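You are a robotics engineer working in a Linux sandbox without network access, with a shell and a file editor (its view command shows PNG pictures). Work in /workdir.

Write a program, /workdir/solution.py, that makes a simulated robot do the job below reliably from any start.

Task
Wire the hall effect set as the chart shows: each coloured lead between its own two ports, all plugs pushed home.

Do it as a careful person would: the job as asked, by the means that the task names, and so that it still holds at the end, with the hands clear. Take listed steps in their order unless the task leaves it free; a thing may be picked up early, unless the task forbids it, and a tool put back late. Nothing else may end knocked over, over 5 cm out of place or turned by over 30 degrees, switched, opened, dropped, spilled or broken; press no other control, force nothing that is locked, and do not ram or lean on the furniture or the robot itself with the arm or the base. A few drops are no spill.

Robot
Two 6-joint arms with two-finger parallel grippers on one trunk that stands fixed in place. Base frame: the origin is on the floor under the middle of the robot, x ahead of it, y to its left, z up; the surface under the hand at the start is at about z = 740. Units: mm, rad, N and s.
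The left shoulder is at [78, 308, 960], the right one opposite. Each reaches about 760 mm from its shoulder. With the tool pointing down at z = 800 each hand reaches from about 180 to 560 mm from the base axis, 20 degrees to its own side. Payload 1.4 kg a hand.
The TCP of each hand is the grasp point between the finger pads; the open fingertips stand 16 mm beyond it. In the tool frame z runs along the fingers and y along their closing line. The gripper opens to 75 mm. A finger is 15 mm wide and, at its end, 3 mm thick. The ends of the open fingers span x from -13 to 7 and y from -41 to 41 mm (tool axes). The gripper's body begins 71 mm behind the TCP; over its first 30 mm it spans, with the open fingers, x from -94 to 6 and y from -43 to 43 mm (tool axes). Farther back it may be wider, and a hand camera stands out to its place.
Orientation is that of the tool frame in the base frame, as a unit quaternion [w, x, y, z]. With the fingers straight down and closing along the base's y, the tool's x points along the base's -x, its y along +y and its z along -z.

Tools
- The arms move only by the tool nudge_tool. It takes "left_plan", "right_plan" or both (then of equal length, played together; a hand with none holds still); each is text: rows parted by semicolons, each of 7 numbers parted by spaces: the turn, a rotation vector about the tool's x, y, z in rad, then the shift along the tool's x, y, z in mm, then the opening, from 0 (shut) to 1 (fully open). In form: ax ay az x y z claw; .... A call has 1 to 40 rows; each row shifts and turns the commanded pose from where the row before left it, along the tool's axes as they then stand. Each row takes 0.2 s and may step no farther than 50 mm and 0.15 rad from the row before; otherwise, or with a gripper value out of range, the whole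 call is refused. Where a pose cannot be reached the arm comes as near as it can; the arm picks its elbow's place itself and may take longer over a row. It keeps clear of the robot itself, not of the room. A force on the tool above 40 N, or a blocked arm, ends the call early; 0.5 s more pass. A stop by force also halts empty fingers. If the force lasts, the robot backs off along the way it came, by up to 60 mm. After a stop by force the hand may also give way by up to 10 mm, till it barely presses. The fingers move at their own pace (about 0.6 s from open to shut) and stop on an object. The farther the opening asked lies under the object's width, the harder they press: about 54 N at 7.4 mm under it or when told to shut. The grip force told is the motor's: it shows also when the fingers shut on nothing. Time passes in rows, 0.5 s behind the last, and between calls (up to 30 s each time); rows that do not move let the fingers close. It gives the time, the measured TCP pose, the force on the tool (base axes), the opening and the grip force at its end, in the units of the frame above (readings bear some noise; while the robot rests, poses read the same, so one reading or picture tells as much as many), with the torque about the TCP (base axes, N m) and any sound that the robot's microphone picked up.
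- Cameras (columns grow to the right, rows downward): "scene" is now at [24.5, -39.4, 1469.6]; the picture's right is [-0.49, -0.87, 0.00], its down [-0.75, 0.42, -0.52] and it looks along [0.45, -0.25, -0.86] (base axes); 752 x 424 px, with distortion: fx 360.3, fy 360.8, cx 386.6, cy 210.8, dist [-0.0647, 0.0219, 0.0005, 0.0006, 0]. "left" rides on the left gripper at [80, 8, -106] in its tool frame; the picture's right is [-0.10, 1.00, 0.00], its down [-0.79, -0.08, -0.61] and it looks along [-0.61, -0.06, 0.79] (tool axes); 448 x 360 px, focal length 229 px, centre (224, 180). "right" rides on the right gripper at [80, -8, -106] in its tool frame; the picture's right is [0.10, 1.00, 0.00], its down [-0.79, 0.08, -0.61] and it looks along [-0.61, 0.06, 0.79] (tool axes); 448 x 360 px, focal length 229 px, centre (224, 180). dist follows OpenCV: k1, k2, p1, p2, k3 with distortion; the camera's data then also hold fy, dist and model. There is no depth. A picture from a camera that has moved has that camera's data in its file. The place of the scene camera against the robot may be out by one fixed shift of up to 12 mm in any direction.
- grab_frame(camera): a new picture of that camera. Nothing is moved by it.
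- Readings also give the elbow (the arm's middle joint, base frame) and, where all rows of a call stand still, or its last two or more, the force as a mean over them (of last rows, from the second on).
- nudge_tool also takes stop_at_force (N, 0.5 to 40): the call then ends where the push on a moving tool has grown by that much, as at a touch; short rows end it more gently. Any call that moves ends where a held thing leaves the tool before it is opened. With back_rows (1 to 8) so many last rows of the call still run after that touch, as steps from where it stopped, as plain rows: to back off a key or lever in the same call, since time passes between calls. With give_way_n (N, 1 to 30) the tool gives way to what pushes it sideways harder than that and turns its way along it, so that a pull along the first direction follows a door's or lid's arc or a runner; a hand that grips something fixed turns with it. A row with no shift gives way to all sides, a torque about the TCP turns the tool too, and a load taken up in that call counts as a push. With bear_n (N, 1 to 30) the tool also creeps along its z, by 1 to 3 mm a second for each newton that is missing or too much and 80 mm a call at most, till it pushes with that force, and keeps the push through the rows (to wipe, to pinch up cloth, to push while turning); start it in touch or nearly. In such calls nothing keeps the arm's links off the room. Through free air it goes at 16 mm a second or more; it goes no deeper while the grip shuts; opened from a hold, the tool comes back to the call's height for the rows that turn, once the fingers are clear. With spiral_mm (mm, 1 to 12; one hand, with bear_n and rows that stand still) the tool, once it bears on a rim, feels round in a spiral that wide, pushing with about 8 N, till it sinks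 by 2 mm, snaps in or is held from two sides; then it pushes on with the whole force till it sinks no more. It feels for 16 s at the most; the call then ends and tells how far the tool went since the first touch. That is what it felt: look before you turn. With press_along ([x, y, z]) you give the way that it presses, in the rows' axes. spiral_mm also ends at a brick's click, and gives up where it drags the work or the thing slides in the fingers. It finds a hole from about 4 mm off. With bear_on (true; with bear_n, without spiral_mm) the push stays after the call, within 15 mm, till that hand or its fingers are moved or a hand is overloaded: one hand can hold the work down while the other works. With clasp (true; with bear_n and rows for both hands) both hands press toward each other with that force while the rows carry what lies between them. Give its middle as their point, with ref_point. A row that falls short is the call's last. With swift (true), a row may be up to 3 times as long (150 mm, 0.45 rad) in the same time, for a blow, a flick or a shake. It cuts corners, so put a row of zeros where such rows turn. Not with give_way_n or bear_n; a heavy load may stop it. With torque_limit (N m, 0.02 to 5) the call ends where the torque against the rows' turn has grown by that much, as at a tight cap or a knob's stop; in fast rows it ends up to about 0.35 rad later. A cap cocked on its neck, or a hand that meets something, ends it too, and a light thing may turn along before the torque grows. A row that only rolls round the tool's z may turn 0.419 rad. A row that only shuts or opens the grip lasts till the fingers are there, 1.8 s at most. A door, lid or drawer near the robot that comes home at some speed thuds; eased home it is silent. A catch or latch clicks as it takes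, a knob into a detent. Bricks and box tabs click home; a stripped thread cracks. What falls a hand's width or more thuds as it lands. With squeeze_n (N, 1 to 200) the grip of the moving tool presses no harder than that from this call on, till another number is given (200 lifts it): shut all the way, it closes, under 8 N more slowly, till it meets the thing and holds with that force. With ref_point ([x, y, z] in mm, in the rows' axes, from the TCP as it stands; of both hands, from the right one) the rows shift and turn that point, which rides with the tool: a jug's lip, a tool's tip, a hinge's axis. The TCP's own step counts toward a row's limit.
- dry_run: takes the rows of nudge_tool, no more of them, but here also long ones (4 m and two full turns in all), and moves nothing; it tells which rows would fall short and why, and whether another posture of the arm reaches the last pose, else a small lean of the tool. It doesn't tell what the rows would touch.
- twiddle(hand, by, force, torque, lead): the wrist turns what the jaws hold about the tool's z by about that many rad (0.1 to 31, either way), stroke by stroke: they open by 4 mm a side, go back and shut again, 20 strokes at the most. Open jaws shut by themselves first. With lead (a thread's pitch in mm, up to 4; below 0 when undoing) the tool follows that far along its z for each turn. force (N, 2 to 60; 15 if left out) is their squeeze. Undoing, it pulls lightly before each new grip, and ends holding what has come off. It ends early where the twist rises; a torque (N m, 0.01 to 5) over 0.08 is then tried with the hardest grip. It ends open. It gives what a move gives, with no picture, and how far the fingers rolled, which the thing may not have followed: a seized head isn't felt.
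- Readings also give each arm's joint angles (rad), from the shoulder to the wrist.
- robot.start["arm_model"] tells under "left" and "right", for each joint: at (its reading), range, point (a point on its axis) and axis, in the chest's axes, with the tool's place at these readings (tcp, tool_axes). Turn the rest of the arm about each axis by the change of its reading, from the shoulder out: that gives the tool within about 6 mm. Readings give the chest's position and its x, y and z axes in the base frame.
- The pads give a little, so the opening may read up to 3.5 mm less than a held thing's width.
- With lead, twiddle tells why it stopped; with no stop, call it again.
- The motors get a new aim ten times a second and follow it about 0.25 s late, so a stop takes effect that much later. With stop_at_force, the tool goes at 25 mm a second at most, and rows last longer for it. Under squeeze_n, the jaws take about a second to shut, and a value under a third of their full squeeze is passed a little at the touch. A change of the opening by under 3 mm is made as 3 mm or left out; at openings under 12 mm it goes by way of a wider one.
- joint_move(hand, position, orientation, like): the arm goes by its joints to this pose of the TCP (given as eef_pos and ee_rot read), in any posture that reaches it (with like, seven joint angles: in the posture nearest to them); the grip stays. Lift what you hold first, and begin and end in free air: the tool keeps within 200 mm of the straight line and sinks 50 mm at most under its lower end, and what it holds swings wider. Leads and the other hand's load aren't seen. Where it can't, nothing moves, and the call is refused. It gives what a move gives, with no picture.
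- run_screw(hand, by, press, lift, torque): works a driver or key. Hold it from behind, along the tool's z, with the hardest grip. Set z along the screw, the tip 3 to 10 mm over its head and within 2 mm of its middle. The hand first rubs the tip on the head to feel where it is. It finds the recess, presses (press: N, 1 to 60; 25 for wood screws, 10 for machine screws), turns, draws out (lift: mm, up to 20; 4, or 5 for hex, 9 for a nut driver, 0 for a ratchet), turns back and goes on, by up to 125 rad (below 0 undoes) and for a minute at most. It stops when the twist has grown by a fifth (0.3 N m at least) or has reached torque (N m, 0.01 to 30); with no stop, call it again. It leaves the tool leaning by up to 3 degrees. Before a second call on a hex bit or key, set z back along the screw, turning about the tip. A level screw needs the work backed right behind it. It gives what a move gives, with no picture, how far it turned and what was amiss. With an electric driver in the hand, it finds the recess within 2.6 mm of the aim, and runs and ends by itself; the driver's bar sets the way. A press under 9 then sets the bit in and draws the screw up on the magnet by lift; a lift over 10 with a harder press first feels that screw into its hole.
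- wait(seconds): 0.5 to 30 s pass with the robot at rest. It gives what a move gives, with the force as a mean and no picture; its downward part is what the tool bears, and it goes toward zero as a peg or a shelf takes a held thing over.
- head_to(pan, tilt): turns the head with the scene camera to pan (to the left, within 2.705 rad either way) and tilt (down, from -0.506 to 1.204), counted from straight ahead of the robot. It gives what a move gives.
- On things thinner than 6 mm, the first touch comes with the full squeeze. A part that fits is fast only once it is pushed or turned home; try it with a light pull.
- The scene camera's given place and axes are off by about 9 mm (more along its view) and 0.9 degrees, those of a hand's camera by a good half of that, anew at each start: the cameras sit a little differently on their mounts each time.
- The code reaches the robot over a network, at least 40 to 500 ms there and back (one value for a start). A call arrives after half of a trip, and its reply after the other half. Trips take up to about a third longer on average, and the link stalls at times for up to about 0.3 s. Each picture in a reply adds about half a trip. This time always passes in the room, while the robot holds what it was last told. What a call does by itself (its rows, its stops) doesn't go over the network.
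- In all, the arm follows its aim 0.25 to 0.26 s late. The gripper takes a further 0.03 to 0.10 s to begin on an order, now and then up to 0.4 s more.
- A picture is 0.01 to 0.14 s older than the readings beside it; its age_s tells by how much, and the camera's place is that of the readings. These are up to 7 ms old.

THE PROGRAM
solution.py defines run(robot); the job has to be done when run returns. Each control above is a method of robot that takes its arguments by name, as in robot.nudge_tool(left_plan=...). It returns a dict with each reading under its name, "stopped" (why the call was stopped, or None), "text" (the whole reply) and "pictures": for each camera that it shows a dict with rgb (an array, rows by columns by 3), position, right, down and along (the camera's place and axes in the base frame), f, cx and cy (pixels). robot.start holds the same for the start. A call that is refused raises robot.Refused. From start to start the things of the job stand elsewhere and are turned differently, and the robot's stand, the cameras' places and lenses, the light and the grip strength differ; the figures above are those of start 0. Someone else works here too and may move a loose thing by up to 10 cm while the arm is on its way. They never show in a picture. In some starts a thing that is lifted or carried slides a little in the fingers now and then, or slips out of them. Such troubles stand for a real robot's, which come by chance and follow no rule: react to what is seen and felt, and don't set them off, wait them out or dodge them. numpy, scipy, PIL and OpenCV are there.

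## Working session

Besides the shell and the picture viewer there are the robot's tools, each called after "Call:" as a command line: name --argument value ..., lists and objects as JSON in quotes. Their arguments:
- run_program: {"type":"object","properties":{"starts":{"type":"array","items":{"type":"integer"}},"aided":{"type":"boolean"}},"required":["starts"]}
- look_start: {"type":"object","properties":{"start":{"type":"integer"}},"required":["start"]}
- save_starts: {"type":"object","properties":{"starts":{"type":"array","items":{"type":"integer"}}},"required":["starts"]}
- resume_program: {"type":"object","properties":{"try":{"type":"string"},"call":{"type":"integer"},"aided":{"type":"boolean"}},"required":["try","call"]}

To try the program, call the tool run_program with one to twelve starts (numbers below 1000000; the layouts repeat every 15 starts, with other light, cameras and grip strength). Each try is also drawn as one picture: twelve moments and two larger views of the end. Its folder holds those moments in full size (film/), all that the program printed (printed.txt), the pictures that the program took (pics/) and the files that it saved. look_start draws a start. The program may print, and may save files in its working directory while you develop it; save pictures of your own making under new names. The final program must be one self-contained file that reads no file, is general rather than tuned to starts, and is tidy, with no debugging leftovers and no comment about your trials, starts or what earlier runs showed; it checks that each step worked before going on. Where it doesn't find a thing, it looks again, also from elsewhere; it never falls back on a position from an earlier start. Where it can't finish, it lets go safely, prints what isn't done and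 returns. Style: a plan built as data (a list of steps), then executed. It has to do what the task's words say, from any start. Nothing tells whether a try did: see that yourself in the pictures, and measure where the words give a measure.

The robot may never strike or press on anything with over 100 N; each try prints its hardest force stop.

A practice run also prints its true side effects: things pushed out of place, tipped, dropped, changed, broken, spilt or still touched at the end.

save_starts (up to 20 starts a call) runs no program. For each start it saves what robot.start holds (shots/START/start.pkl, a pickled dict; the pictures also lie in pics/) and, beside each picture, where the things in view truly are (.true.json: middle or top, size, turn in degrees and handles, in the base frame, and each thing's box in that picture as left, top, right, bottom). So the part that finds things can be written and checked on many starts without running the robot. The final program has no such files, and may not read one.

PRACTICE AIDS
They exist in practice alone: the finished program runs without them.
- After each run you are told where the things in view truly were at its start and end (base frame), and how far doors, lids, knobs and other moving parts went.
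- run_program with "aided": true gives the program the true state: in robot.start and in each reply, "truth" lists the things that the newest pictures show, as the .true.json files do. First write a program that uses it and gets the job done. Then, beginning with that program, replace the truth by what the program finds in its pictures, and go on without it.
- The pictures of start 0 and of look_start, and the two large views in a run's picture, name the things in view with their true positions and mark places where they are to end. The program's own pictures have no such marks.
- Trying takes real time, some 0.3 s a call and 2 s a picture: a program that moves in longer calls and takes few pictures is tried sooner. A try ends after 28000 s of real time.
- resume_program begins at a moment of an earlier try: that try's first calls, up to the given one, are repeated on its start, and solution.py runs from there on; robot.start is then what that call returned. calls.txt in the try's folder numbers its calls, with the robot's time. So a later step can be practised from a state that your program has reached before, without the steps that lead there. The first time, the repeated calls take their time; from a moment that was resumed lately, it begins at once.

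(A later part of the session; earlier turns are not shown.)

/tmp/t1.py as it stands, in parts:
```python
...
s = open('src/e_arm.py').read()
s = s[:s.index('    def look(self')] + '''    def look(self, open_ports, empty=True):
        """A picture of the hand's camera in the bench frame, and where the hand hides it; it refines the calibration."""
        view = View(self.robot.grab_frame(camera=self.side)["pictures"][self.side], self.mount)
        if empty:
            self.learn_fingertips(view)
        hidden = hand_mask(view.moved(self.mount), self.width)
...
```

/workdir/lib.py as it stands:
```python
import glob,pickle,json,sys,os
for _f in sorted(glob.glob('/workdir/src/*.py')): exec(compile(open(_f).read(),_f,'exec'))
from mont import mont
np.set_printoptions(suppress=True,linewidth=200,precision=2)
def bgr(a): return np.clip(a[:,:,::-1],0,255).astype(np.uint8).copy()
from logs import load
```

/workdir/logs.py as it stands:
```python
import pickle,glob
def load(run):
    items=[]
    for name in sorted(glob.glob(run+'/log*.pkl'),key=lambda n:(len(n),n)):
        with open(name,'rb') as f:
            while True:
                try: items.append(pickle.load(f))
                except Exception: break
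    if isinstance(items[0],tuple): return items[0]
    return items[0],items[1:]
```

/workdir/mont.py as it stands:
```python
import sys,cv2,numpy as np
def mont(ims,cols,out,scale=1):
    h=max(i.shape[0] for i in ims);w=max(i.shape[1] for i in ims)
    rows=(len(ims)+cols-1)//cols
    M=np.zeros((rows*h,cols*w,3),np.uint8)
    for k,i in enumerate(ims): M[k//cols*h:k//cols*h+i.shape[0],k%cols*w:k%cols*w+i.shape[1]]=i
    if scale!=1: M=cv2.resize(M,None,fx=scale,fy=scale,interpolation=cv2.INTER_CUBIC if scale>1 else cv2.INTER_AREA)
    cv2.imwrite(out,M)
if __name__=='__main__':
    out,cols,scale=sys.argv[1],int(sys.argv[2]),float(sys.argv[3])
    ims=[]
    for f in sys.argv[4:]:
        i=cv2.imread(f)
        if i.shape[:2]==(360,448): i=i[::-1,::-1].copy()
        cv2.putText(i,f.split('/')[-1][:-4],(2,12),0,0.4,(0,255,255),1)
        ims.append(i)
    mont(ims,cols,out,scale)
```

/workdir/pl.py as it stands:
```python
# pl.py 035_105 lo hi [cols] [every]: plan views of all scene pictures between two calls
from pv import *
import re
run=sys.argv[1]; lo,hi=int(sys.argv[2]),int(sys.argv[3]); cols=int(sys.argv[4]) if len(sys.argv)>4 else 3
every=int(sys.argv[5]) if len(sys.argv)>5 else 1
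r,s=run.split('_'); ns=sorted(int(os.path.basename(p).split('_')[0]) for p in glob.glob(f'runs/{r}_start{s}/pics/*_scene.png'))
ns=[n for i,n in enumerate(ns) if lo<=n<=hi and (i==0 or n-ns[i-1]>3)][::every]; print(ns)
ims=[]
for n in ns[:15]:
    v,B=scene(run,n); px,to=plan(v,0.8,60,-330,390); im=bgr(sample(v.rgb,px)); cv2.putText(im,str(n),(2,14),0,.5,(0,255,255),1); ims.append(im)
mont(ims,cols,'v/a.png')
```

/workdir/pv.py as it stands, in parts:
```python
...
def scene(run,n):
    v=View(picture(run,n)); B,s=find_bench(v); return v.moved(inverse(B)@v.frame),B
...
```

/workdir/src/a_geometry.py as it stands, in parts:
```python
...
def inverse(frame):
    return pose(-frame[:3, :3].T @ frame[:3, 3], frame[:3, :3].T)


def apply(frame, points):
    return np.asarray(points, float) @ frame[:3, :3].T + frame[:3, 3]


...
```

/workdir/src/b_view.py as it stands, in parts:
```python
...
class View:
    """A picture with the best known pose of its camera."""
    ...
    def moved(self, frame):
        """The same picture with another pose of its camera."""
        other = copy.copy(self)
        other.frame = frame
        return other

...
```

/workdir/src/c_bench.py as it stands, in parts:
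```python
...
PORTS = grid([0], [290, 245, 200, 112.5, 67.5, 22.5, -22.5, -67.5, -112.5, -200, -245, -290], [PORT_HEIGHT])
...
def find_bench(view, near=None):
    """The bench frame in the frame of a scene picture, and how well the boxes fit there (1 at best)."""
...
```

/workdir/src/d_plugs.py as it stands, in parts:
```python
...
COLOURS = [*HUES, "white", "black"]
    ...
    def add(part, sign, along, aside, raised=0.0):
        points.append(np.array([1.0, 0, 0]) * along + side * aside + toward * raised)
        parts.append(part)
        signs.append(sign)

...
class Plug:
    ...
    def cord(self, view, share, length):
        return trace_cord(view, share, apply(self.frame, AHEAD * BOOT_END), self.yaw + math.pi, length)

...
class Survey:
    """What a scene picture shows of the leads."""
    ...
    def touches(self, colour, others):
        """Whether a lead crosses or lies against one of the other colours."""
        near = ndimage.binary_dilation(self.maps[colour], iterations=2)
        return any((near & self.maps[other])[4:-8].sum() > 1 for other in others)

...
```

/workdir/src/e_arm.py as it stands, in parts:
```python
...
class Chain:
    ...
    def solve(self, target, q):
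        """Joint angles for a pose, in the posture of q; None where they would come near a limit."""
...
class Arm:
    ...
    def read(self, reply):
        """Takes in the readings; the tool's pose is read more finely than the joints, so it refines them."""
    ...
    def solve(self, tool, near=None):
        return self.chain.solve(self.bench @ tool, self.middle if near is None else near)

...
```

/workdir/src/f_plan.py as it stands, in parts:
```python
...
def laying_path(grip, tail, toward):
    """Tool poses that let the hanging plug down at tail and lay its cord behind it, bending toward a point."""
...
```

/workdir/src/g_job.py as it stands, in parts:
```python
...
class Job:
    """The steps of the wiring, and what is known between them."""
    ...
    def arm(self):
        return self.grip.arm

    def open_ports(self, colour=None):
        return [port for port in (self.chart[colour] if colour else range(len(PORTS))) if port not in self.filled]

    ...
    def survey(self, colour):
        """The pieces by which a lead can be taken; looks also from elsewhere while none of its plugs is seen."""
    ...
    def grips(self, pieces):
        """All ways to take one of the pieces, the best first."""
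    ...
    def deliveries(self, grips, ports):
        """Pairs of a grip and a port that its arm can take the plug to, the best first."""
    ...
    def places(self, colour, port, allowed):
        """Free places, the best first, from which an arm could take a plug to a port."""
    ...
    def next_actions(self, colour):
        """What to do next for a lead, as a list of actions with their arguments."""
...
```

```bash
cd /workdir; cat > an23.py <<'E'
# tugs against covering, in logged runs
from lib import *
import re
rows=[]
for pre in sys.argv[1:]:
  for run in sorted(glob.glob(f'runs/{pre}_*')):
    st,LOG=load(run); lines=open(run+'/printed.txt').read().splitlines()
    scenes=[l for l in LOG if l['kind']=='pic' and l['cam']=='scene']
    acts=[(i,re.match(r'\[(\d+) #(\d+)\] (\w+) (.*)',s)) for i,s in enumerate(lines)]; acts=[(i,m) for i,m in acts if m]
    bench=None; homes={}
    for k,(i,m) in enumerate(acts):
        if m[3]!='pick': continue
        j=next((acts[n][0] for n in range(k+1,len(acts)) if acts[n][1][3]=='pick'),len(lines))
        block=lines[i:j]; colour=m[4].split()[1]; kind=m[4].split()[2]; call=int(m[2])
        ops=[mm[3] for ii,mm in acts if i<ii<j]
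        if not ops: continue
        trouble=[s for s in block if s.startswith(colour+' lead:')]
        tug=any(w in s for s in trouble for w in('blocked','held back','force on','left the','grown','touch'))
        l=[s for s in scenes if s['call']<=call][-1]
        wired=[c for c in COLOURS if c!='green' and sum(1 for t in l['truth'] if t['name']==c+' plug' and abs(t['centre'][2]-776)<3)==2]
        if any(t['name']=='green lead' and t['centre'][2]>754 and t['centre'][1]>0 for t in l['truth']): wired.append('green')
        v=View(l['pic']); bench,_=find_bench(v,bench); S=Survey(v.moved(inverse(bench)@v.frame))
        n=[c for c in wired if c!=colour and S.touches(colour,[c])]
        own=sum(1 for t in l['truth'] if t['name']==colour+' plug' and abs(t['centre'][2]-776)<3)
        rows.append((run[5:],call,colour,kind,ops[0],len(n),own,tug,trouble[:1]))
pickle.dump(rows,open('an23_'+sys.argv[1]+'.pkl','wb'))
E
nproc; for p in 025 028 030 034; do python3 an23.py $p & done; wait; python3 - <<'E'
import pickle,collections
R=sum([pickle.load(open(f'/workdir/an23_{p}.pkl','rb')) for p in ('025','028','030','034')],[])
R=[r for r in R if r[0] not in('025_start40',)]
C=collections.defaultdict(lambda:[0,0])
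for r in R:
    k=(r[4],r[3],min(r[5],3)); C[k][0]+=1; C[k][1]+=r[7]
for k in sorted(C): print(k,C[k])
for r in R:
    if r[7]: print(r[:7],r[8][0][:90])
E
```

```text
2
('draw_out', 'cord', 0) [24, 5]
('draw_out', 'cord', 1) [30, 2]
('draw_out', 'cord', 2) [28, 2]
('draw_out', 'cord', 3) [18, 2]
('insert', 'plug', 0) [144, 0]
('insert', 'plug', 1) [98, 4]
('insert', 'plug', 2) [73, 0]
('insert', 'plug', 3) [37, 0]
('lift_out', 'plug', 0) [58, 2]
('lift_out', 'plug', 1) [103, 9]
('lift_out', 'plug', 2) [75, 4]
('lift_out', 'plug', 3) [14, 1]
('press_again', 'cord', 1) [1, 0]
('press_again', 'plug', 0) [1, 0]
('press_again', 'plug', 1) [1, 0]
('press_again', 'plug', 3) [1, 0]
('set_down', 'plug', 0) [7, 0]
('set_down', 'plug', 1) [5, 0]
('set_down', 'plug', 2) [7, 0]
('set_down', 'plug', 3) [6, 1]
('start_over', 'cord', 0) [1, 0]
('025_start47', 304, 'red', 'plug', 'insert', 1, 1) red lead: the hand is held back by 15 mm
('025_start47', 336, 'red', 'plug', 'lift_out', 1, 1) red lead: the hand is held back by 71 mm
('025_start47', 370, 'red', 'plug', 'insert', 1, 1) red lead: the hand is held back by 14 mm
('025_start47', 396, 'red', 'plug', 'lift_out', 1, 1) red lead: the hand is held back by 70 mm
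('025_start49', 175, 'red', 'plug', 'lift_out', 2, 0) red lead: left arm: stopped in row 13 (left hand): the force on the tool passed its limit 
('028_start53', 448, 'yellow', 'cord', 'draw_out', 3, 0) yellow lead: the cord has left the fingers
('028_start57', 112, 'blue', 'plug', 'lift_out', 0, 0) blue lead: the hand is held back by 23 mm
('028_start57', 127, 'blue', 'plug', 'lift_out', 1, 0) blue lead: the hand is held back by 16 mm
('028_start57', 166, 'blue', 'plug', 'lift_out', 0, 0) blue lead: the hand is held back by 15 mm
('028_start57', 248, 'blue', 'plug', 'insert', 1, 1) blue lead: the hand is held back by 22 mm
('028_start57', 399, 'white', 'plug', 'lift_out', 2, 0) white lead: the hand is held back by 14 mm
('028_start57', 731, 'blue', 'plug', 'set_down', 3, 1) blue lead: the hand is held back by 30 mm
('028_start57', 862, 'blue', 'cord', 'draw_out', 2, 1) blue lead: the hand is held back by 91 mm
('028_start62', 86, 'black', 'cord', 'draw_out', 0, 1) black lead: the hand is held back by 72 mm
('028_start62', 103, 'black', 'cord', 'draw_out', 0, 1) black lead: the hand is held back by 70 mm
('028_start62', 217, 'red', 'plug', 'lift_out', 1, 0) red lead: right arm: stopped in row 4 (right hand): the held thing left the tool; the comm
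('028_start63', 120, 'black', 'plug', 'insert', 1, 1) black lead: the hand is held back by 29 mm
('028_start63', 152, 'black', 'cord', 'draw_out', 1, 1) black lead: the hand is held back by 44 mm
('030_start65', 246, 'white', 'cord', 'draw_out', 1, 1) white lead: the hand is held back by 51 mm
('030_start68', 313, 'white', 'plug', 'lift_out', 3, 0) white lead: right arm: stopped in row 23 (right hand): the held thing left the tool; the c
('034_start89', 183, 'white', 'plug', 'lift_out', 1, 0) white lead: right arm: stopped in row 21 (right hand): the force on the tool changed by as
('034_start89', 202, 'white', 'plug', 'lift_out', 1, 0) white lead: right arm: stopped in row 14 (right hand): the force on the tool changed by as
('034_start90', 256, 'red', 'plug', 'lift_out', 1, 0) red lead: left arm: stopped in row 18 (left hand): the force on the tool changed by as muc
('034_start90', 281, 'red', 'plug', 'lift_out', 1, 0) red lead: the hand is held back by 28 mm
('034_start90', 319, 'red', 'plug', 'lift_out', 2, 0) red lead: left arm: stopped in row 15 (left hand): the force on the tool changed by as muc
('034_start90', 553, 'yellow', 'cord', 'draw_out', 3, 1) yellow lead: right arm: stopped in row 6 (right hand): the force on the tool changed by as
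('034_start92', 115, 'black', 'cord', 'draw_out', 0, 1) black lead: the hand is held back by 24 mm
('034_start92', 142, 'black', 'cord', 'draw_out', 0, 1) black lead: right arm: stopped in row 6 (right hand): the force on the tool changed by as 
('034_start92', 162, 'black', 'cord', 'draw_out', 0, 1) black lead: the hand is held back by 38 mm
('034_start93', 255, 'white', 'plug', 'lift_out', 2, 0) white lead: left arm: stopped in row 13 (left hand): the force on the tool changed by as m
('034_start93', 320, 'white', 'plug', 'lift_out', 1, 0) white lead: left arm: stopped in row 15 (left hand): the force on the tool changed by as m
('034_start94', 349, 'white', 'cord', 'draw_out', 2, 1) white lead: right arm: stopped in row 7 (right hand): the force on the tool changed by as 
```

```bash
cd /workdir; python3 pl.py 035_105 430 1200 3 3
```

```text
[452, 545, 576, 625, 656, 713, 809, 834, 876, 954, 1024, 1053, 1075, 1106, 1133]
```

View /workdir/v/a.png

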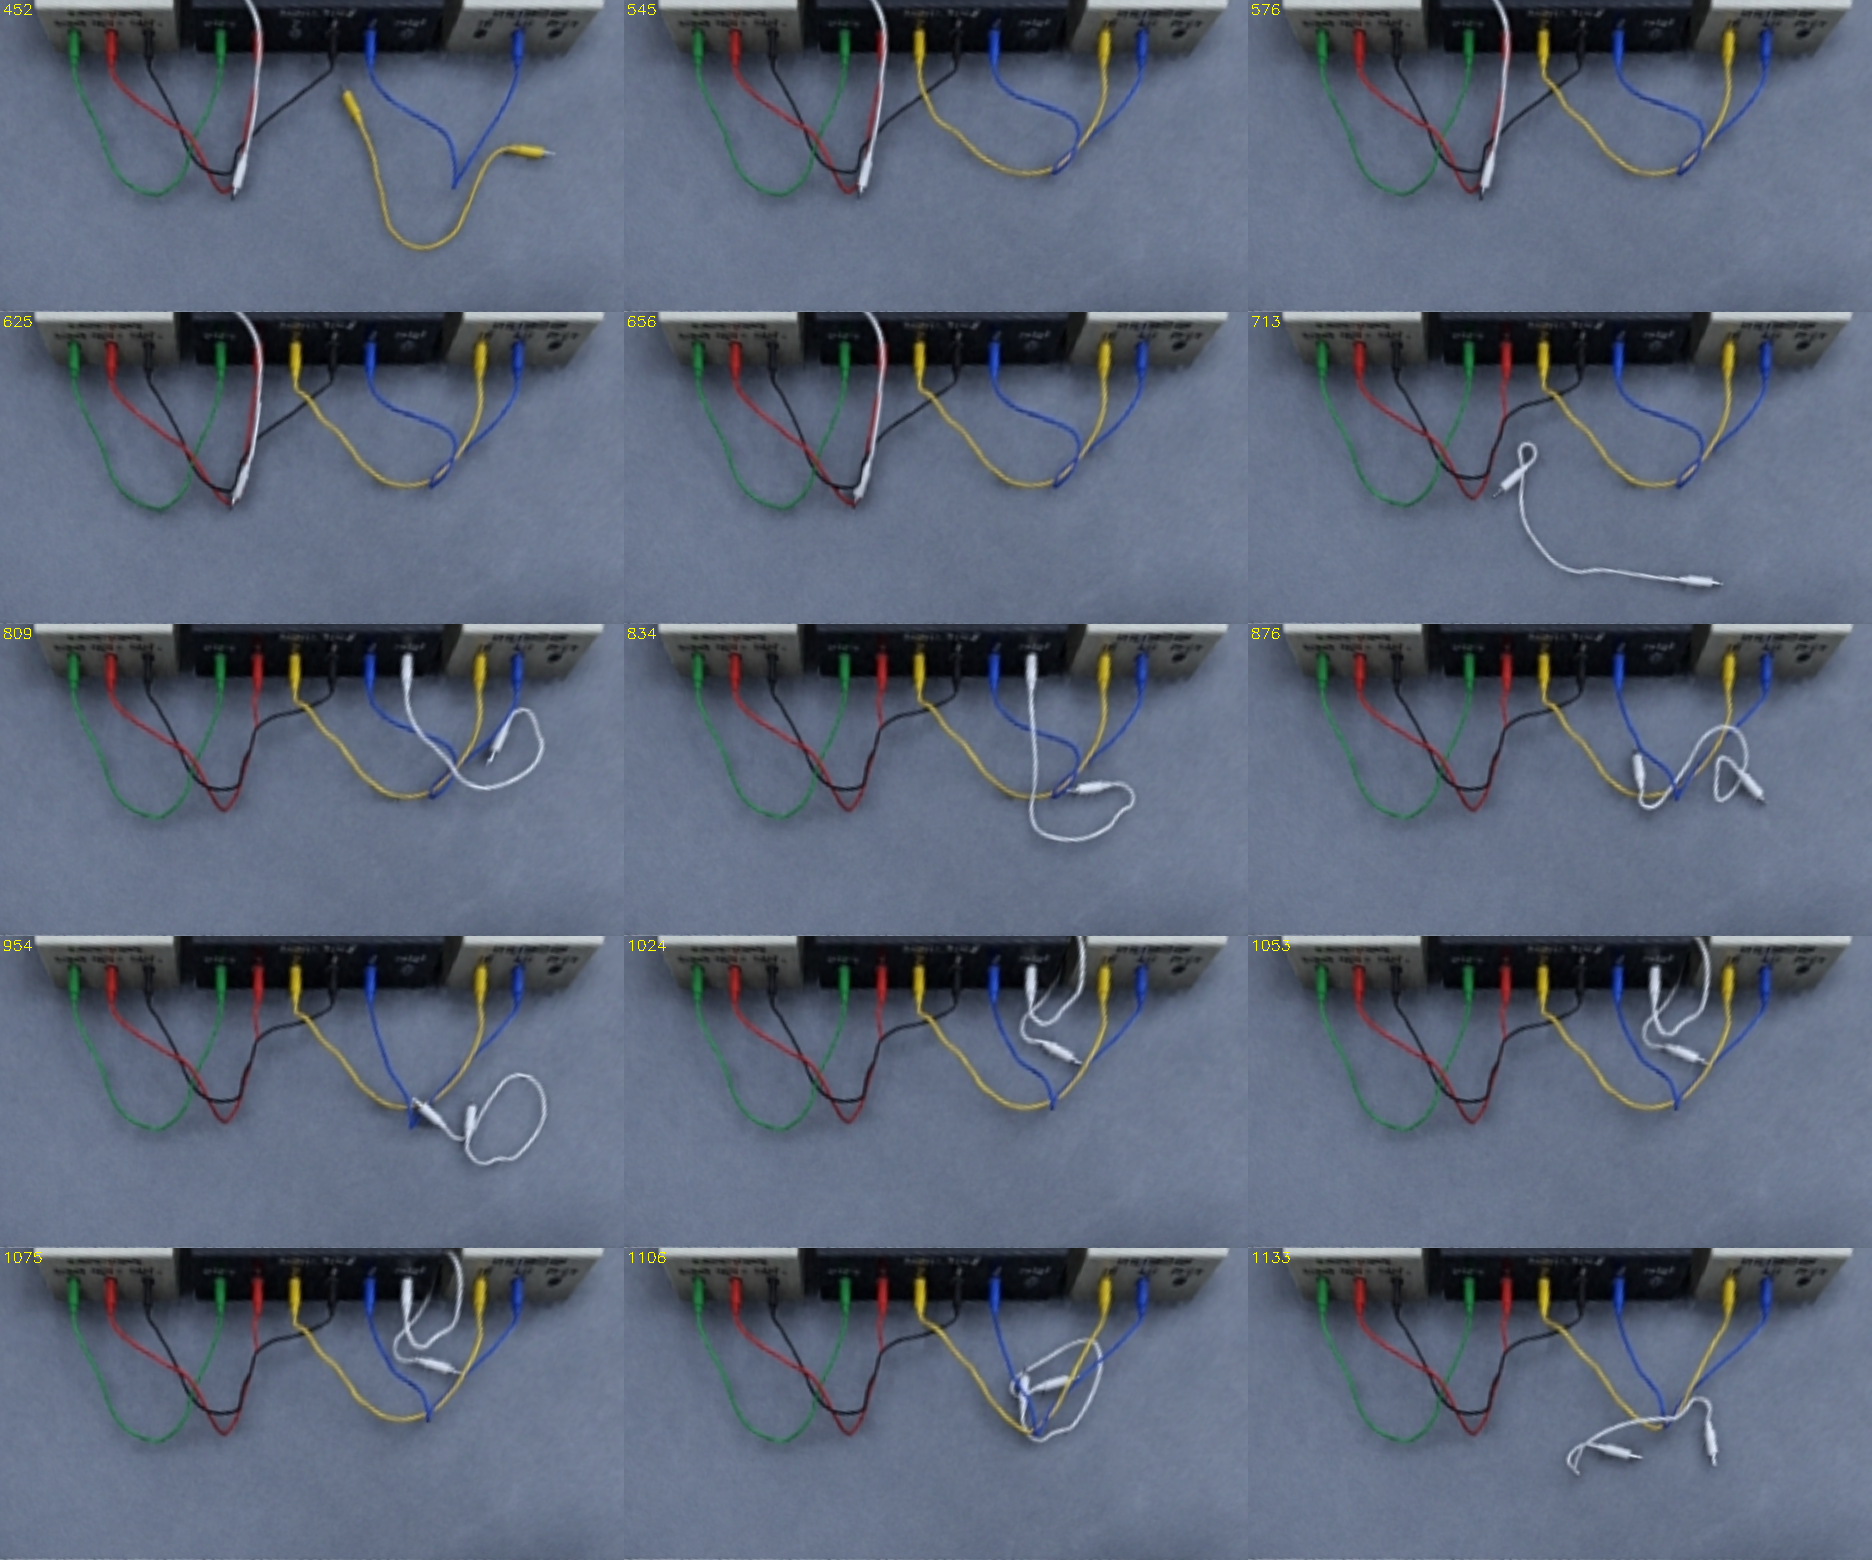

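```bash
cd /workdir
sed -n 268,278p runs/035_start105/calls.txt; cat > solution.py <<'E'
def run(robot):
    s = robot.start
    print(s["text"][:1500])
    print([t for t in s.get("truth", []) if "white" in t["name"]])
    robot.grab_frame(camera="scene"); robot.grab_frame(camera="right"); robot.grab_frame(camera="left")
E
```

```text
268 401.8 s grab_frame
269 403.6 s nudge_tool
270 405.0 s nudge_tool
271 405.9 s nudge_tool
272 407.1 s nudge_tool
273 408.7 s nudge_tool
274 408.8 s dry_run
275 413.4 s nudge_tool
276 414.2 s joint_move
277 415.4 s nudge_tool
278 419.5 s nudge_tool
```

Call:
resume_program --try "035_start105" --call 275 --aided true

```text
start 105: the program ran to its end; ended at 414 s after 3 calls; force stops 2, the hardest at 40 N; side effects: none; picture: runs/036_start105/film.png
truly, at the start (base frame, mm): blue lead middle [335.0, 130.0, 743.0]; blue plug middle [448.0, 176.0, 745.0], turned -88.0 degrees; blue plug middle [450.0, 91.0, 745.0], turned -88.0 degrees; red lead middle [342.0, 29.0, 743.0]; red plug middle [463.0, 48.0, 745.0], turned -101.0 degrees; red plug middle [446.0, -35.0, 745.0], turned -101.0 degrees; white lead middle [318.0, -25.0, 743.0]; white plug middle [436.0, 4.0, 745.0], turned -97.0 degrees; white plug middle [426.0, -81.0, 745.0], turned -97.0 degrees; black lead middle [395.0, -143.0, 743.0]; black plug middle [510.0, -101.0, 745.0], turned -91.0 degrees; black plug middle [509.0, -186.0, 745.0], turned -91.0 degrees; yellow lead middle [289.0, -243.0, 743.0]; yellow plug middle [408.0, -271.0, 745.0], turned -124.0 degrees; yellow plug middle [361.0, -342.0, 746.0], turned -123.0 degrees; green lead middle [376.0, -367.0, 743.0]
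truly, at the end (base frame, mm): blue lead middle [439.0, -273.0, 765.0]; blue plug middle [543.0, -178.0, 776.0], turned -90.0 degrees; red lead middle [448.0, 25.0, 770.0]; red plug middle [543.0, -43.0, 776.0], turned 91.0 degrees; red plug middle [543.0, 135.0, 776.0], turned -90.0 degrees; white lead middle [595.0, 27.0, 839.0]; white plug middle [462.0, 2.0, 761.0], turned 81.0 degrees; black lead middle [481.0, -3.0, 788.0]; black plug middle [543.0, 90.0, 776.0], turned -91.0 degrees; black plug middle [543.0, -132.0, 776.0], turned -90.0 degrees; yellow lead middle [355.0, -372.0, 743.0]; yellow plug middle [415.0, -265.0, 746.0], turned -52.0 degrees; yellow plug middle [481.0, -350.0, 746.0], turned -62.0 degrees; green lead middle [436.0, 95.0, 768.0]; green plug middle [543.0, 180.0, 776.0], turned -90.0 degrees; green plug middle [543.0, 3.0, 776.0], turned -91.0 degrees
time: 413.4
left_eef_pos: [231.7, 474.3, 977.8]
left_ee_rot: [-0.01, -0.318, 0.948, -0.015]
left_force: [-0.4, 0.4, 0.2]
left_moment: [-0.02, -0.02, 0.04]
left_grip_width: 23.4
left_gripper_force: 0.0
left_joint angles: [-0.782, 0.091, 0.0, 1.745, 1.339, 1.552, -0.134]
left_elbow: [91.1, 330.9, 1223.0]
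right_eef_pos: [436.3, 6.6, 965.7]
right_ee_rot: [0.384, -0.357, 0.846, 0.095]
right_force: [-0.5, -0.6, 3.5]
right_moment: [-0.13, 0.11, -0.05]
right_grip_width: 0.0
right_gripper_force: 38.8
right_joint angles: [0.71, 0.284, 0.0, 1.73, 0.314, 1.62, -0.112]
right_elbow: [131.1, -239.0, 1212.9]
right joints allow a turn about the tool's z of: [2.094, -1.92]
chest position: [-0.2, -0.0, 959.9]
chest axes: [[1.0, -0.0002, 0.0002], [0.0002, 1.0, 0.0], [-0.0002, 0.0, 1.0]]
head pan, tilt: [-0.178, 0.92]
heard: thud
stops so far: 17, the hardest at 40 N
stopped in row 21 (right hand): the arm was blocked; the commanded pose is now the measured one
[{'name': 'white lead', 'centre': [620.0, -32.0, 844.0], 'corners': [[679.0, -52.0, 819.0], [519.0, -5.0, 808.0], [519.0, -5.0, 808.0], [672.0, -82.0, 841.0]], 'top_z': 896.0}, {'name': 'white plug', 'centre': [502.0, -2.0, 788.0], 'size': [11.0, 11.0, 56.0], 'yaw': -142.0, 'tilt': 41, 'foot_top_z': [762.0, 814.0]}, {'name': 'white plug', 'centre': [578.0, 22.0, 901.0], 'size': [11.0, 11.0, 56.0], 'yaw': -141.0, 'tilt': 101, 'foot_top_z': [888.0, 914.0]}]
```

```bash
cd /workdir; cp keep/final_031.py solution.py; ls runs | tail -2; ls runs/036*/pics | tail
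```

```text
035_start111
036_start105
318_scene.json
318_scene.png
319_right.json
319_right.png
320_left.json
320_left.png
```

```bash
cd /workdir; python3 pl.py 035_109 280 640 4 && cp v/a.png v/b.png; python3 pl.py 035_108 250 520 4; python3 - <<'E'
import cv2
for n in 'ab':
    i=cv2.imread(f'/workdir/v/{n}.png'); cv2.imwrite(f'/workdir/v/{n}.png',cv2.resize(i,None,fx=.72,fy=.72,interpolation=cv2.INTER_AREA))
E
```

```text
[295, 313, 331, 349, 366, 383, 400, 417, 436, 457, 486, 505, 528, 588, 612]
[253, 294, 318, 338, 344, 350, 368, 385, 419, 424, 429, 444, 449, 455, 461, 467, 498]
```

View /workdir/v/b.png

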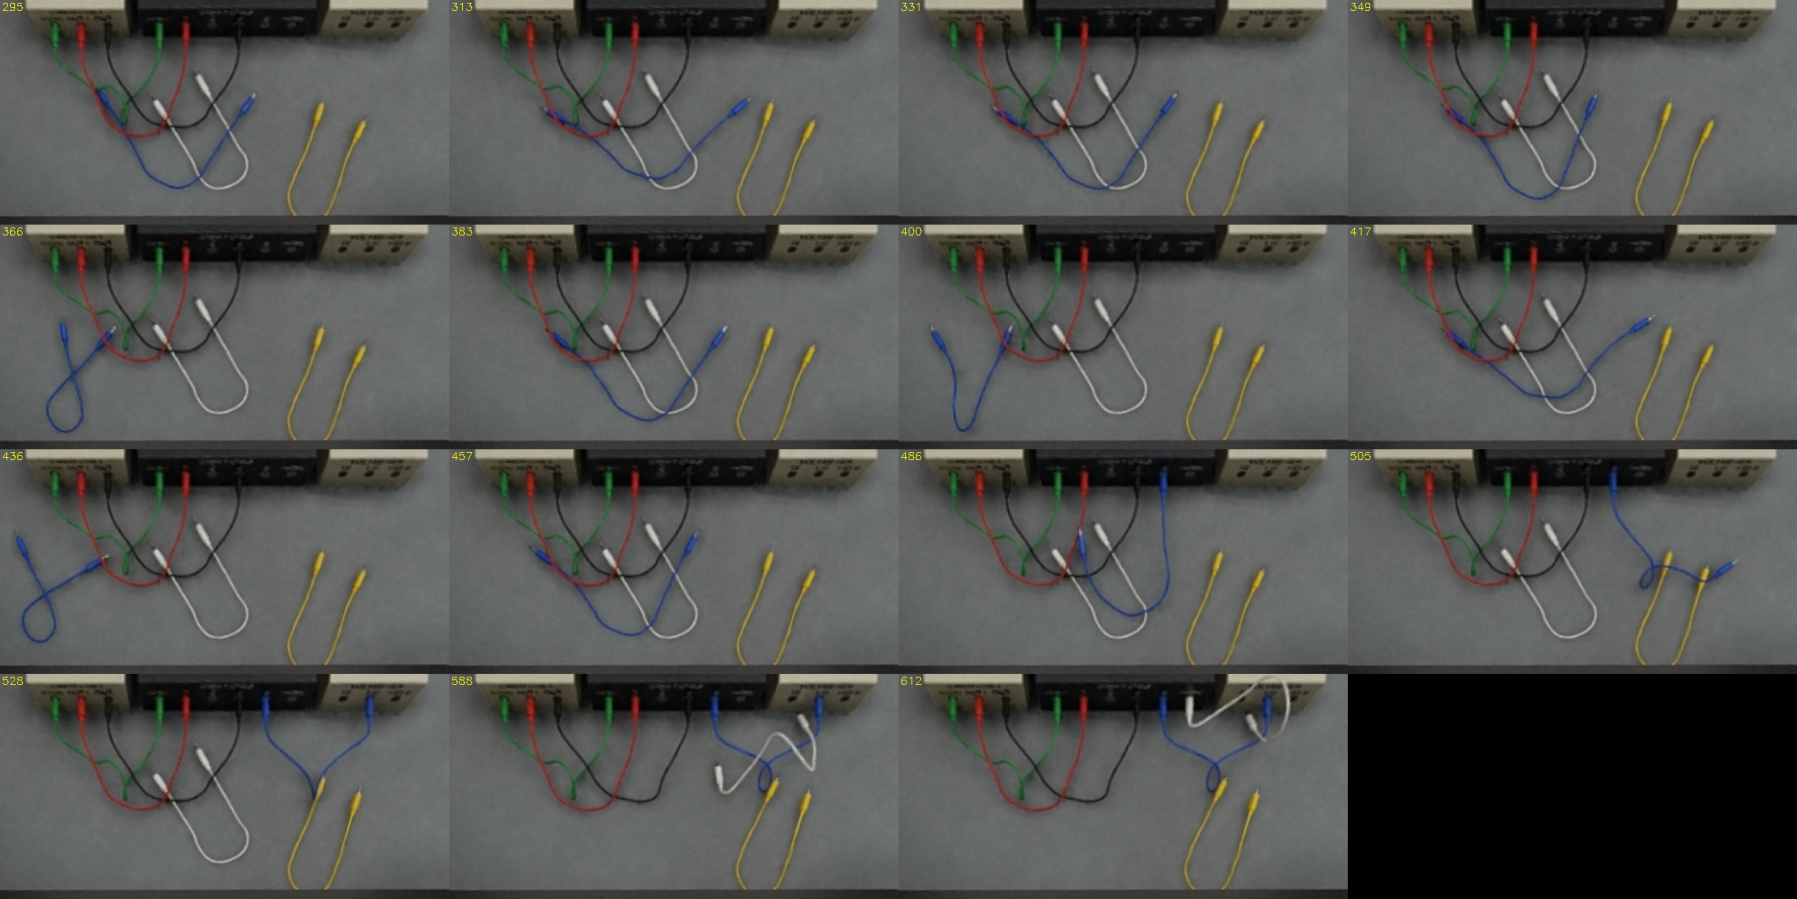

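View /workdir/v/a.png

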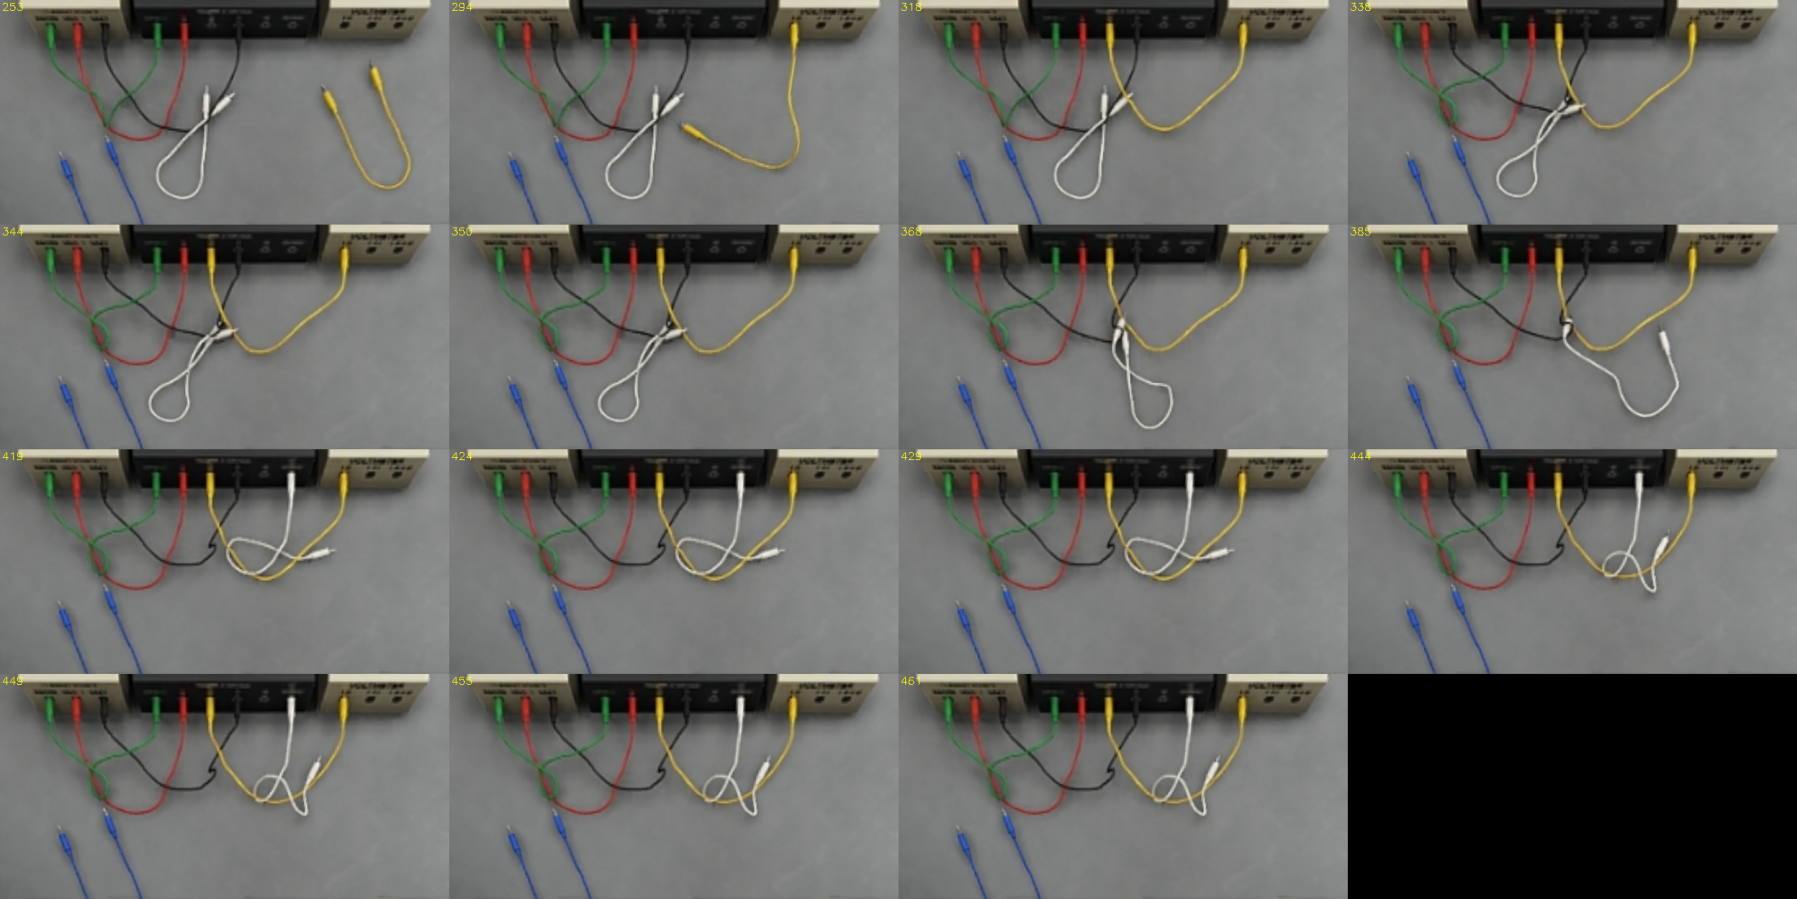

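```bash
cd /workdir; cat tpl.py; ls shots | tr '\n' ' '; sed -n 255,300p runs/035_start109/calls.txt | awk '{printf "%s:%s ", $1, substr($4,1,5)}'
```

```text
# tpl.py run call colour filled... : offline planning at a logged moment
from lib import *
import time
def mkjob(run,call):
    st,LOG=load(run)
    class R:
        start=st; Refused=ValueError
        def dry_run(self,**k): return {'text':''}
    job=Job(R()); pics=[l for l in LOG if l['kind']=='pic' and l['cam']=='scene']
    v=View(pics[0]['pic']); job.bench,_=find_bench(v); job.chart=read_chart(v.moved(inverse(job.bench)@v.frame))
    for a in job.arms:
        l=[l for l in LOG if l['kind']=='pic' and l['cam']==a.side and l['call']<=call][-1]
        a.calibration.bench=l['bench0']; a.calibration.errors=l['errors']; a.q=a.parked.copy(); a.command=a.q.copy()
    for l in LOG:
        if l['kind']=='push' and l['call']>call: break
        if l['kind']=='home' and '!' in ' '.join(l['seq']): job.filled[l['port']]=l['colour']
    l=[l for l in pics if l['call']<=call][-1]; v=View(l['pic']); b,_=find_bench(v,job.bench); view=v.moved(inverse(b)@v.frame)
    job.scene_views=lambda: iter([(view,b)])
    return job,view
if __name__=='__main__':
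  ims=[]
  for a in sys.argv[1:]:
    run,call,colour=a.split(':'); job,view=mkjob('runs/'+run.replace('_','_start'),int(call)); t=time.time()
    if len(job.open_ports(colour))==0: print(a,'done'); continue
    try: acts=job.next_actions(colour)
    except Trouble as e: acts=[]; print(e)
    print(a,f'{time.time()-t:.1f}s',job.open_ports(colour),[(f.__name__,f'{g.arm.side} {g.piece} lead {g.piece.lead} tilt {g.tilt} back {g.backward} risk {g.risk:.1f}' if isinstance(g,Grip) else '') for f,g in acts])
    pts=plane_grid(UP*3,-LEFT,-AHEAD,np.arange(-400,400.),np.arange(-30,330.)); im=bgr(sample(view.rgb,view.project(pts)))
    P=lambda p:(int(400-p[1]),int(30-p[0]))
    for pc in job.survey(colour): cv2.circle(im,P(pc.position),2 if pc.lead else 7,(255,0,255),1)
    for k,(f,g) in enumerate(acts):
        if isinstance(g,Grip):
            cv2.arrowedLine(im,P(g.piece.position),P(g.piece.position+heading(g.piece.yaw)*30),(0,255,255) if k else (0,128,255),2,tipLength=.3)
            if k: cv2.circle(im,P(g.piece.plug().position),8,(0,255,255),1)
    cv2.putText(im,a,(2,14),0,.5,(0,255,255),1); ims.append(im)
  mont(ims,2,'v/a.png')
0 1 10 11 12 13 14 15 16 17 18 19 2 3 4 5 6 7 8 9 255:nudge 256:nudge 257:nudge 258:nudge 259:grab_ 260:dry_r 261:dry_r 262:nudge 263:grab_ 264:nudge 265:nudge 266:nudge 267:nudge 268:nudge 269:dry_r 270:nudge 271:nudge 272:nudge 273:nudge 274:nudge 275:nudge 276:grab_ 277:dry_r 278:dry_r 279:nudge 280:grab_ 281:nudge 282:nudge 283:nudge 284:nudge 285:nudge 286:dry_r 287:nudge 288:nudge 289:nudge 290:nudge 291:nudge 292:nudge 293:grab_ 294:dry_r 295:dry_r 296:nudge 297:grab_ 298:nudge 299:nudge 300:nudge 
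```

Call:
save_starts --starts '[100,101,102,103,104,105,106,107,108,109,110,111]'

```text
shots/100: start.pkl, pics/000_scene.true.json, pics/000_right.true.json, pics/000_left.true.json
shots/101: start.pkl, pics/000_scene.true.json, pics/000_right.true.json, pics/000_left.true.json
shots/102: start.pkl, pics/000_scene.true.json, pics/000_right.true.json, pics/000_left.true.json
shots/103: start.pkl, pics/000_scene.true.json, pics/000_right.true.json, pics/000_left.true.json
shots/104: start.pkl, pics/000_scene.true.json, pics/000_right.true.json, pics/000_left.true.json
shots/105: start.pkl, pics/000_scene.true.json, pics/000_right.true.json, pics/000_left.true.json
shots/106: start.pkl, pics/000_scene.true.json, pics/000_right.true.json, pics/000_left.true.json
shots/107: start.pkl, pics/000_scene.true.json, pics/000_right.true.json, pics/000_left.true.json
shots/108: start.pkl, pics/000_scene.true.json, pics/000_right.true.json, pics/000_left.true.json
shots/109: start.pkl, pics/000_scene.true.json, pics/000_right.true.json, pics/000_left.true.json
shots/110: start.pkl, pics/000_scene.true.json, pics/000_right.true.json, pics/000_left.true.json
shots/111: start.pkl, pics/000_scene.true.json, pics/000_right.true.json, pics/000_left.true.json
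```

```bash
cd /workdir; cat > off.py <<'E'
# off.py 035_109:313:blue:filled,ports[:freed] ... : offline planning on a saved scene picture with nominal arms
from pv import *
import time
def mkjob(run,n,filled=()):
    s=run.split('_')[1]; p=f'shots/{s}/start.pkl'
    st=pickle.load(open(p if os.path.exists(p) else f'shots/{int(s)%15}/start.pkl','rb'))
    class R:
        start=st; Refused=ValueError
        def dry_run(self,**k): return {'text':''}
    job=Job(R()); view,b=scene(run,n); job.bench=b
    job.chart={'green':[0,3],'red':[1,4],'black':[2,6],'yellow':[5,9],'blue':[7,10],'white':[8,11]}
    for a in job.arms: a.calibration.bench=b; a.q=a.parked.copy(); a.command=a.q.copy()
    job.filled=set(filled); job.scene_views=lambda: iter([(view,b)])
    return job,view
def show(acts): return [(f.__name__,f'{g.arm.side} {g.piece} lead {g.piece.lead} tilt {g.tilt} back {g.backward} risk {g.risk:.1f} cost {g.cost:.1f}' if isinstance(g,Grip) else (g[0][:3,3].round() if isinstance(g,list) else g)) for f,g in acts]
if __name__=='__main__':
  for a in sys.argv[1:]:
    run,n,colour,filled,*freed=a.split(':'); job,view=mkjob(run,n,[int(p) for p in filled.split(',') if p]); t=time.time()
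    if freed: job.freed.add(colour)
    print(a,job.bench[:2,3],[p for p in job.survey(colour) if not p.lead])
    G=job.grips(job.survey(colour))
    for g,p in job.deliveries(G,job.open_ports(colour))[:3]: print('   direct',show([(job.pick,g)]),p)
    try: print('   ->',show(job.next_actions(colour)),f'{time.time()-t:.1f}s')
    except Trouble as e: print(e)
E
python3 off.py 035_109:{295,313,331,349,383,457}:blue:0,1,2,3,4,6:f
```

```text
035_109:295:blue:0,1,2,3,4,6:f [509.5 -60.5] [blue plug at -112, 209, turned 31, blue plug at -123, -38, turned -36]
   direct [('pick', 'right blue plug at -123, -38, turned -36 lead 0.0 tilt 0.5 back False risk 0.7 cost 1.3')] 7
   direct [('pick', 'right blue plug at -123, -38, turned -36 lead 0.0 tilt 0.4 back False risk 0.7 cost 1.9')] 7
   direct [('pick', 'right blue plug at -123, -38, turned -36 lead 0.0 tilt 0.6 back False risk 0.7 cost 1.9')] 7
   -> [('pick', 'right blue plug at -123, -38, turned -36 lead 0.0 tilt 0.5 back False risk 0.7 cost 1.3'), ('insert', 7)] 3.0s
035_109:313:blue:0,1,2,3,4,6:f [509.5 -60.5] [blue plug at -126, -113, turned -50, blue plug at -146, 190, turned 54]
   direct [('pick', 'right blue plug at -126, -113, turned -50 lead 0.0 tilt 0.5 back False risk 0.7 cost 1.4')] 7
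   direct [('pick', 'right blue plug at -126, -113, turned -50 lead 0.0 tilt 0.5 back False risk 0.7 cost 1.4')] 10
   direct [('pick', 'right blue plug at -126, -113, turned -50 lead 0.0 tilt 0.4 back False risk 0.7 cost 2.0')] 7
   -> [('pick', 'right blue plug at -126, -113, turned -50 lead 0.0 tilt 0.5 back False risk 0.7 cost 1.4'), ('insert', 7)] 3.2s
035_109:331:blue:0,1,2,3,4,6:f [509.5 -60.5] [blue plug at -124, -76, turned -34, blue plug at -147, 191, turned 51]
   direct [('pick', 'right blue plug at -124, -76, turned -34 lead 0.0 tilt 0.5 back False risk 0.7 cost 1.3')] 7
   direct [('pick', 'right blue plug at -124, -76, turned -34 lead 0.0 tilt 0.5 back False risk 0.7 cost 1.3')] 10
   direct [('pick', 'right blue plug at -124, -76, turned -34 lead 0.0 tilt 0.4 back False risk 0.7 cost 1.8')] 7
   -> [('pick', 'right blue plug at -124, -76, turned -34 lead 0.0 tilt 0.5 back False risk 0.7 cost 1.3'), ('insert', 7)] 3.1s
035_109:349:blue:0,1,2,3,4,6:f [509.5 -60.5] [blue plug at -124, -32, turned -24, blue plug at -142, 198, turned 49]
   direct [('pick', 'right blue plug at -124, -32, turned -24 lead 0.0 tilt 0.5 back False risk 0.7 cost 1.2')] 7
   direct [('pick', 'right blue plug at -124, -32, turned -24 lead 0.0 tilt 0.4 back False risk 0.7 cost 1.8')] 7
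   direct [('pick', 'right blue plug at -124, -32, turned -24 lead 0.0 tilt 0.6 back False risk 0.7 cost 1.8')] 7
   -> [('pick', 'right blue plug at -124, -32, turned -24 lead 0.0 tilt 0.5 back False risk 0.7 cost 1.2'), ('insert', 7)] 3.0s
035_109:383:blue:0,1,2,3,4,6:f [509.5 -60.5] [blue plug at -138, -75, turned -35, blue plug at -140, 195, turned 45]
   direct [('pick', 'right blue plug at -138, -75, turned -35 lead 0.0 tilt 0.5 back False risk 0.7 cost 1.3')] 7
   direct [('pick', 'right blue plug at -138, -75, turned -35 lead 0.0 tilt 0.5 back False risk 0.7 cost 1.3')] 10
   direct [('pick', 'right blue plug at -138, -75, turned -35 lead 0.0 tilt 0.4 back False risk 0.7 cost 1.9')] 7
   -> [('pick', 'right blue plug at -138, -75, turned -35 lead 0.0 tilt 0.5 back False risk 0.7 cost 1.3'), ('insert', 7)] 3.2s
035_109:457:blue:0,1,2,3,4,6:f [509.5 -60.5] [blue plug at -105, -28, turned -30, blue plug at -126, 228, turned 46]
   direct [('pick', 'right blue plug at -105, -28, turned -30 lead 0.0 tilt 0.5 back False risk 0.7 cost 1.3')] 7
   direct [('pick', 'right blue plug at -105, -28, turned -30 lead 0.0 tilt 0.4 back False risk 0.7 cost 1.9')] 7
   direct [('pick', 'right blue plug at -105, -28, turned -30 lead 0.0 tilt 0.6 back False risk 0.7 cost 1.9')] 7
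   -> [('pick', 'right blue plug at -105, -28, turned -30 lead 0.0 tilt 0.5 back False risk 0.7 cost 1.3'), ('insert', 7)] 3.2s
```

```bash
cd /workdir; python3 off.py 035_109:{295,313,331,349,383}:blue:0,1,2,3,4,6 | grep -v direct; cat > t3.py <<'E'
from off import *
job,view=mkjob('035_109',313,[0,1,2,3,4,6])
G=job.grips(job.survey('blue')); g=G[0]; print(show([(job.pick,g)])); arm=g.arm
end=PORTS[7]
n=0
for pl in job.places('blue',10,lambda p:True):
    path=laying_path(g,pl,end); off=apply(inverse(pl.frame),end)
    if abs(pl.yaw)<.5:
        print(pl,off[:2].round(),[arm.solve(t) is not None for t in path]); n+=1
    if n>12: break
for a in job.arms: print(a.chain.low,a.chain.high)
E
python3 t3.py
```

```text
035_109:295:blue:0,1,2,3,4,6 [509.5 -60.5] [blue plug at -112, 209, turned 31, blue plug at -123, -38, turned -36]
   -> [('pick', 'left blue plug at -123, -38, turned -36 lead 0.0 tilt 0.5 back False risk 0.7 cost 0.8'), ('set_down', 'left blue plug at -144, -75, turned 0 lead 0.0 tilt 0.5 back False risk 0.7 cost 0.8')] 3.4s
035_109:313:blue:0,1,2,3,4,6 [509.5 -60.5] [blue plug at -126, -113, turned -50, blue plug at -146, 190, turned 54]
   -> [('pick', 'left blue plug at -126, -113, turned -50 lead 0.0 tilt 0.5 back False risk 0.7 cost 0.7'), ('set_down', 'left blue plug at -130, -75, turned 0 lead 0.0 tilt 0.5 back False risk 0.7 cost 0.7')] 3.5s
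035_109:331:blue:0,1,2,3,4,6 [509.5 -60.5] [blue plug at -124, -76, turned -34, blue plug at -147, 191, turned 51]
   -> [('pick', 'left blue plug at -124, -76, turned -34 lead 0.0 tilt 0.5 back False risk 0.7 cost 0.9'), ('set_down', 'left blue plug at -130, -45, turned 0 lead 0.0 tilt 0.5 back False risk 0.7 cost 0.9')] 3.3s
035_109:349:blue:0,1,2,3,4,6 [509.5 -60.5] [blue plug at -124, -32, turned -24, blue plug at -142, 198, turned 49]
   -> [('pick', 'left blue plug at -124, -32, turned -24 lead 0.0 tilt 0.5 back False risk 0.7 cost 0.9'), ('set_down', 'left blue plug at -130, -75, turned 0 lead 0.0 tilt 0.5 back False risk 0.7 cost 0.9')] 3.2s
035_109:383:blue:0,1,2,3,4,6 [509.5 -60.5] [blue plug at -138, -75, turned -35, blue plug at -140, 195, turned 45]
   -> [('pick', 'left blue plug at -138, -75, turned -35 lead 0.0 tilt 0.5 back False risk 0.7 cost 0.9'), ('set_down', 'left blue plug at -130, -45, turned 0 lead 0.0 tilt 0.5 back False risk 0.7 cost 0.9')] 3.4s
[('pick', 'left blue plug at -126, -113, turned -50 lead 0.0 tilt 0.5 back False risk 0.7 cost 0.7')]
blue plug at -130, -285, turned 0 [130. 218.] [False, False, False, False, False, False]
blue plug at -130, -300, turned 0 [130. 232.] [False, False, False, False, False, False]
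blue plug at -130, -315, turned 0 [130. 248.] [False, False, False, False, False, False]
blue plug at -114, -285, turned 0 [114. 218.] [False, False, False, False, False, False]
blue plug at -114, -300, turned 0 [114. 232.] [False, False, False, False, False, False]
blue plug at -114, -270, turned 0 [114. 202.] [False, False, False, False, False, False]
blue plug at -130, -330, turned 0 [130. 262.] [False, False, False, False, False, False]
blue plug at -114, -315, turned 0 [114. 248.] [False, False, False, False, False, False]
blue plug at -130, -345, turned 0 [130. 278.] [False, False, False, False, False, False]
blue plug at -114, -330, turned 0 [114. 262.] [False, False, False, False, False, False]
blue plug at -130, -360, turned 0 [130. 292.] [False, False, False, False, False, False]
blue plug at -114, -210, turned 0 [114. 142.] [False, False, False, False, False, True]
blue plug at -114, -345, turned 0 [114. 278.] [False, False, False, False, False, False]
[-2.58 -1.54  0.03 -1.54  0.03 -2.06] [3.02 2.06 3.05 1.54 3.11 2.06]
[-2.58 -1.54  0.03 -1.54  0.03 -2.06] [3.02 2.06 3.05 1.54 3.11 2.06]
```

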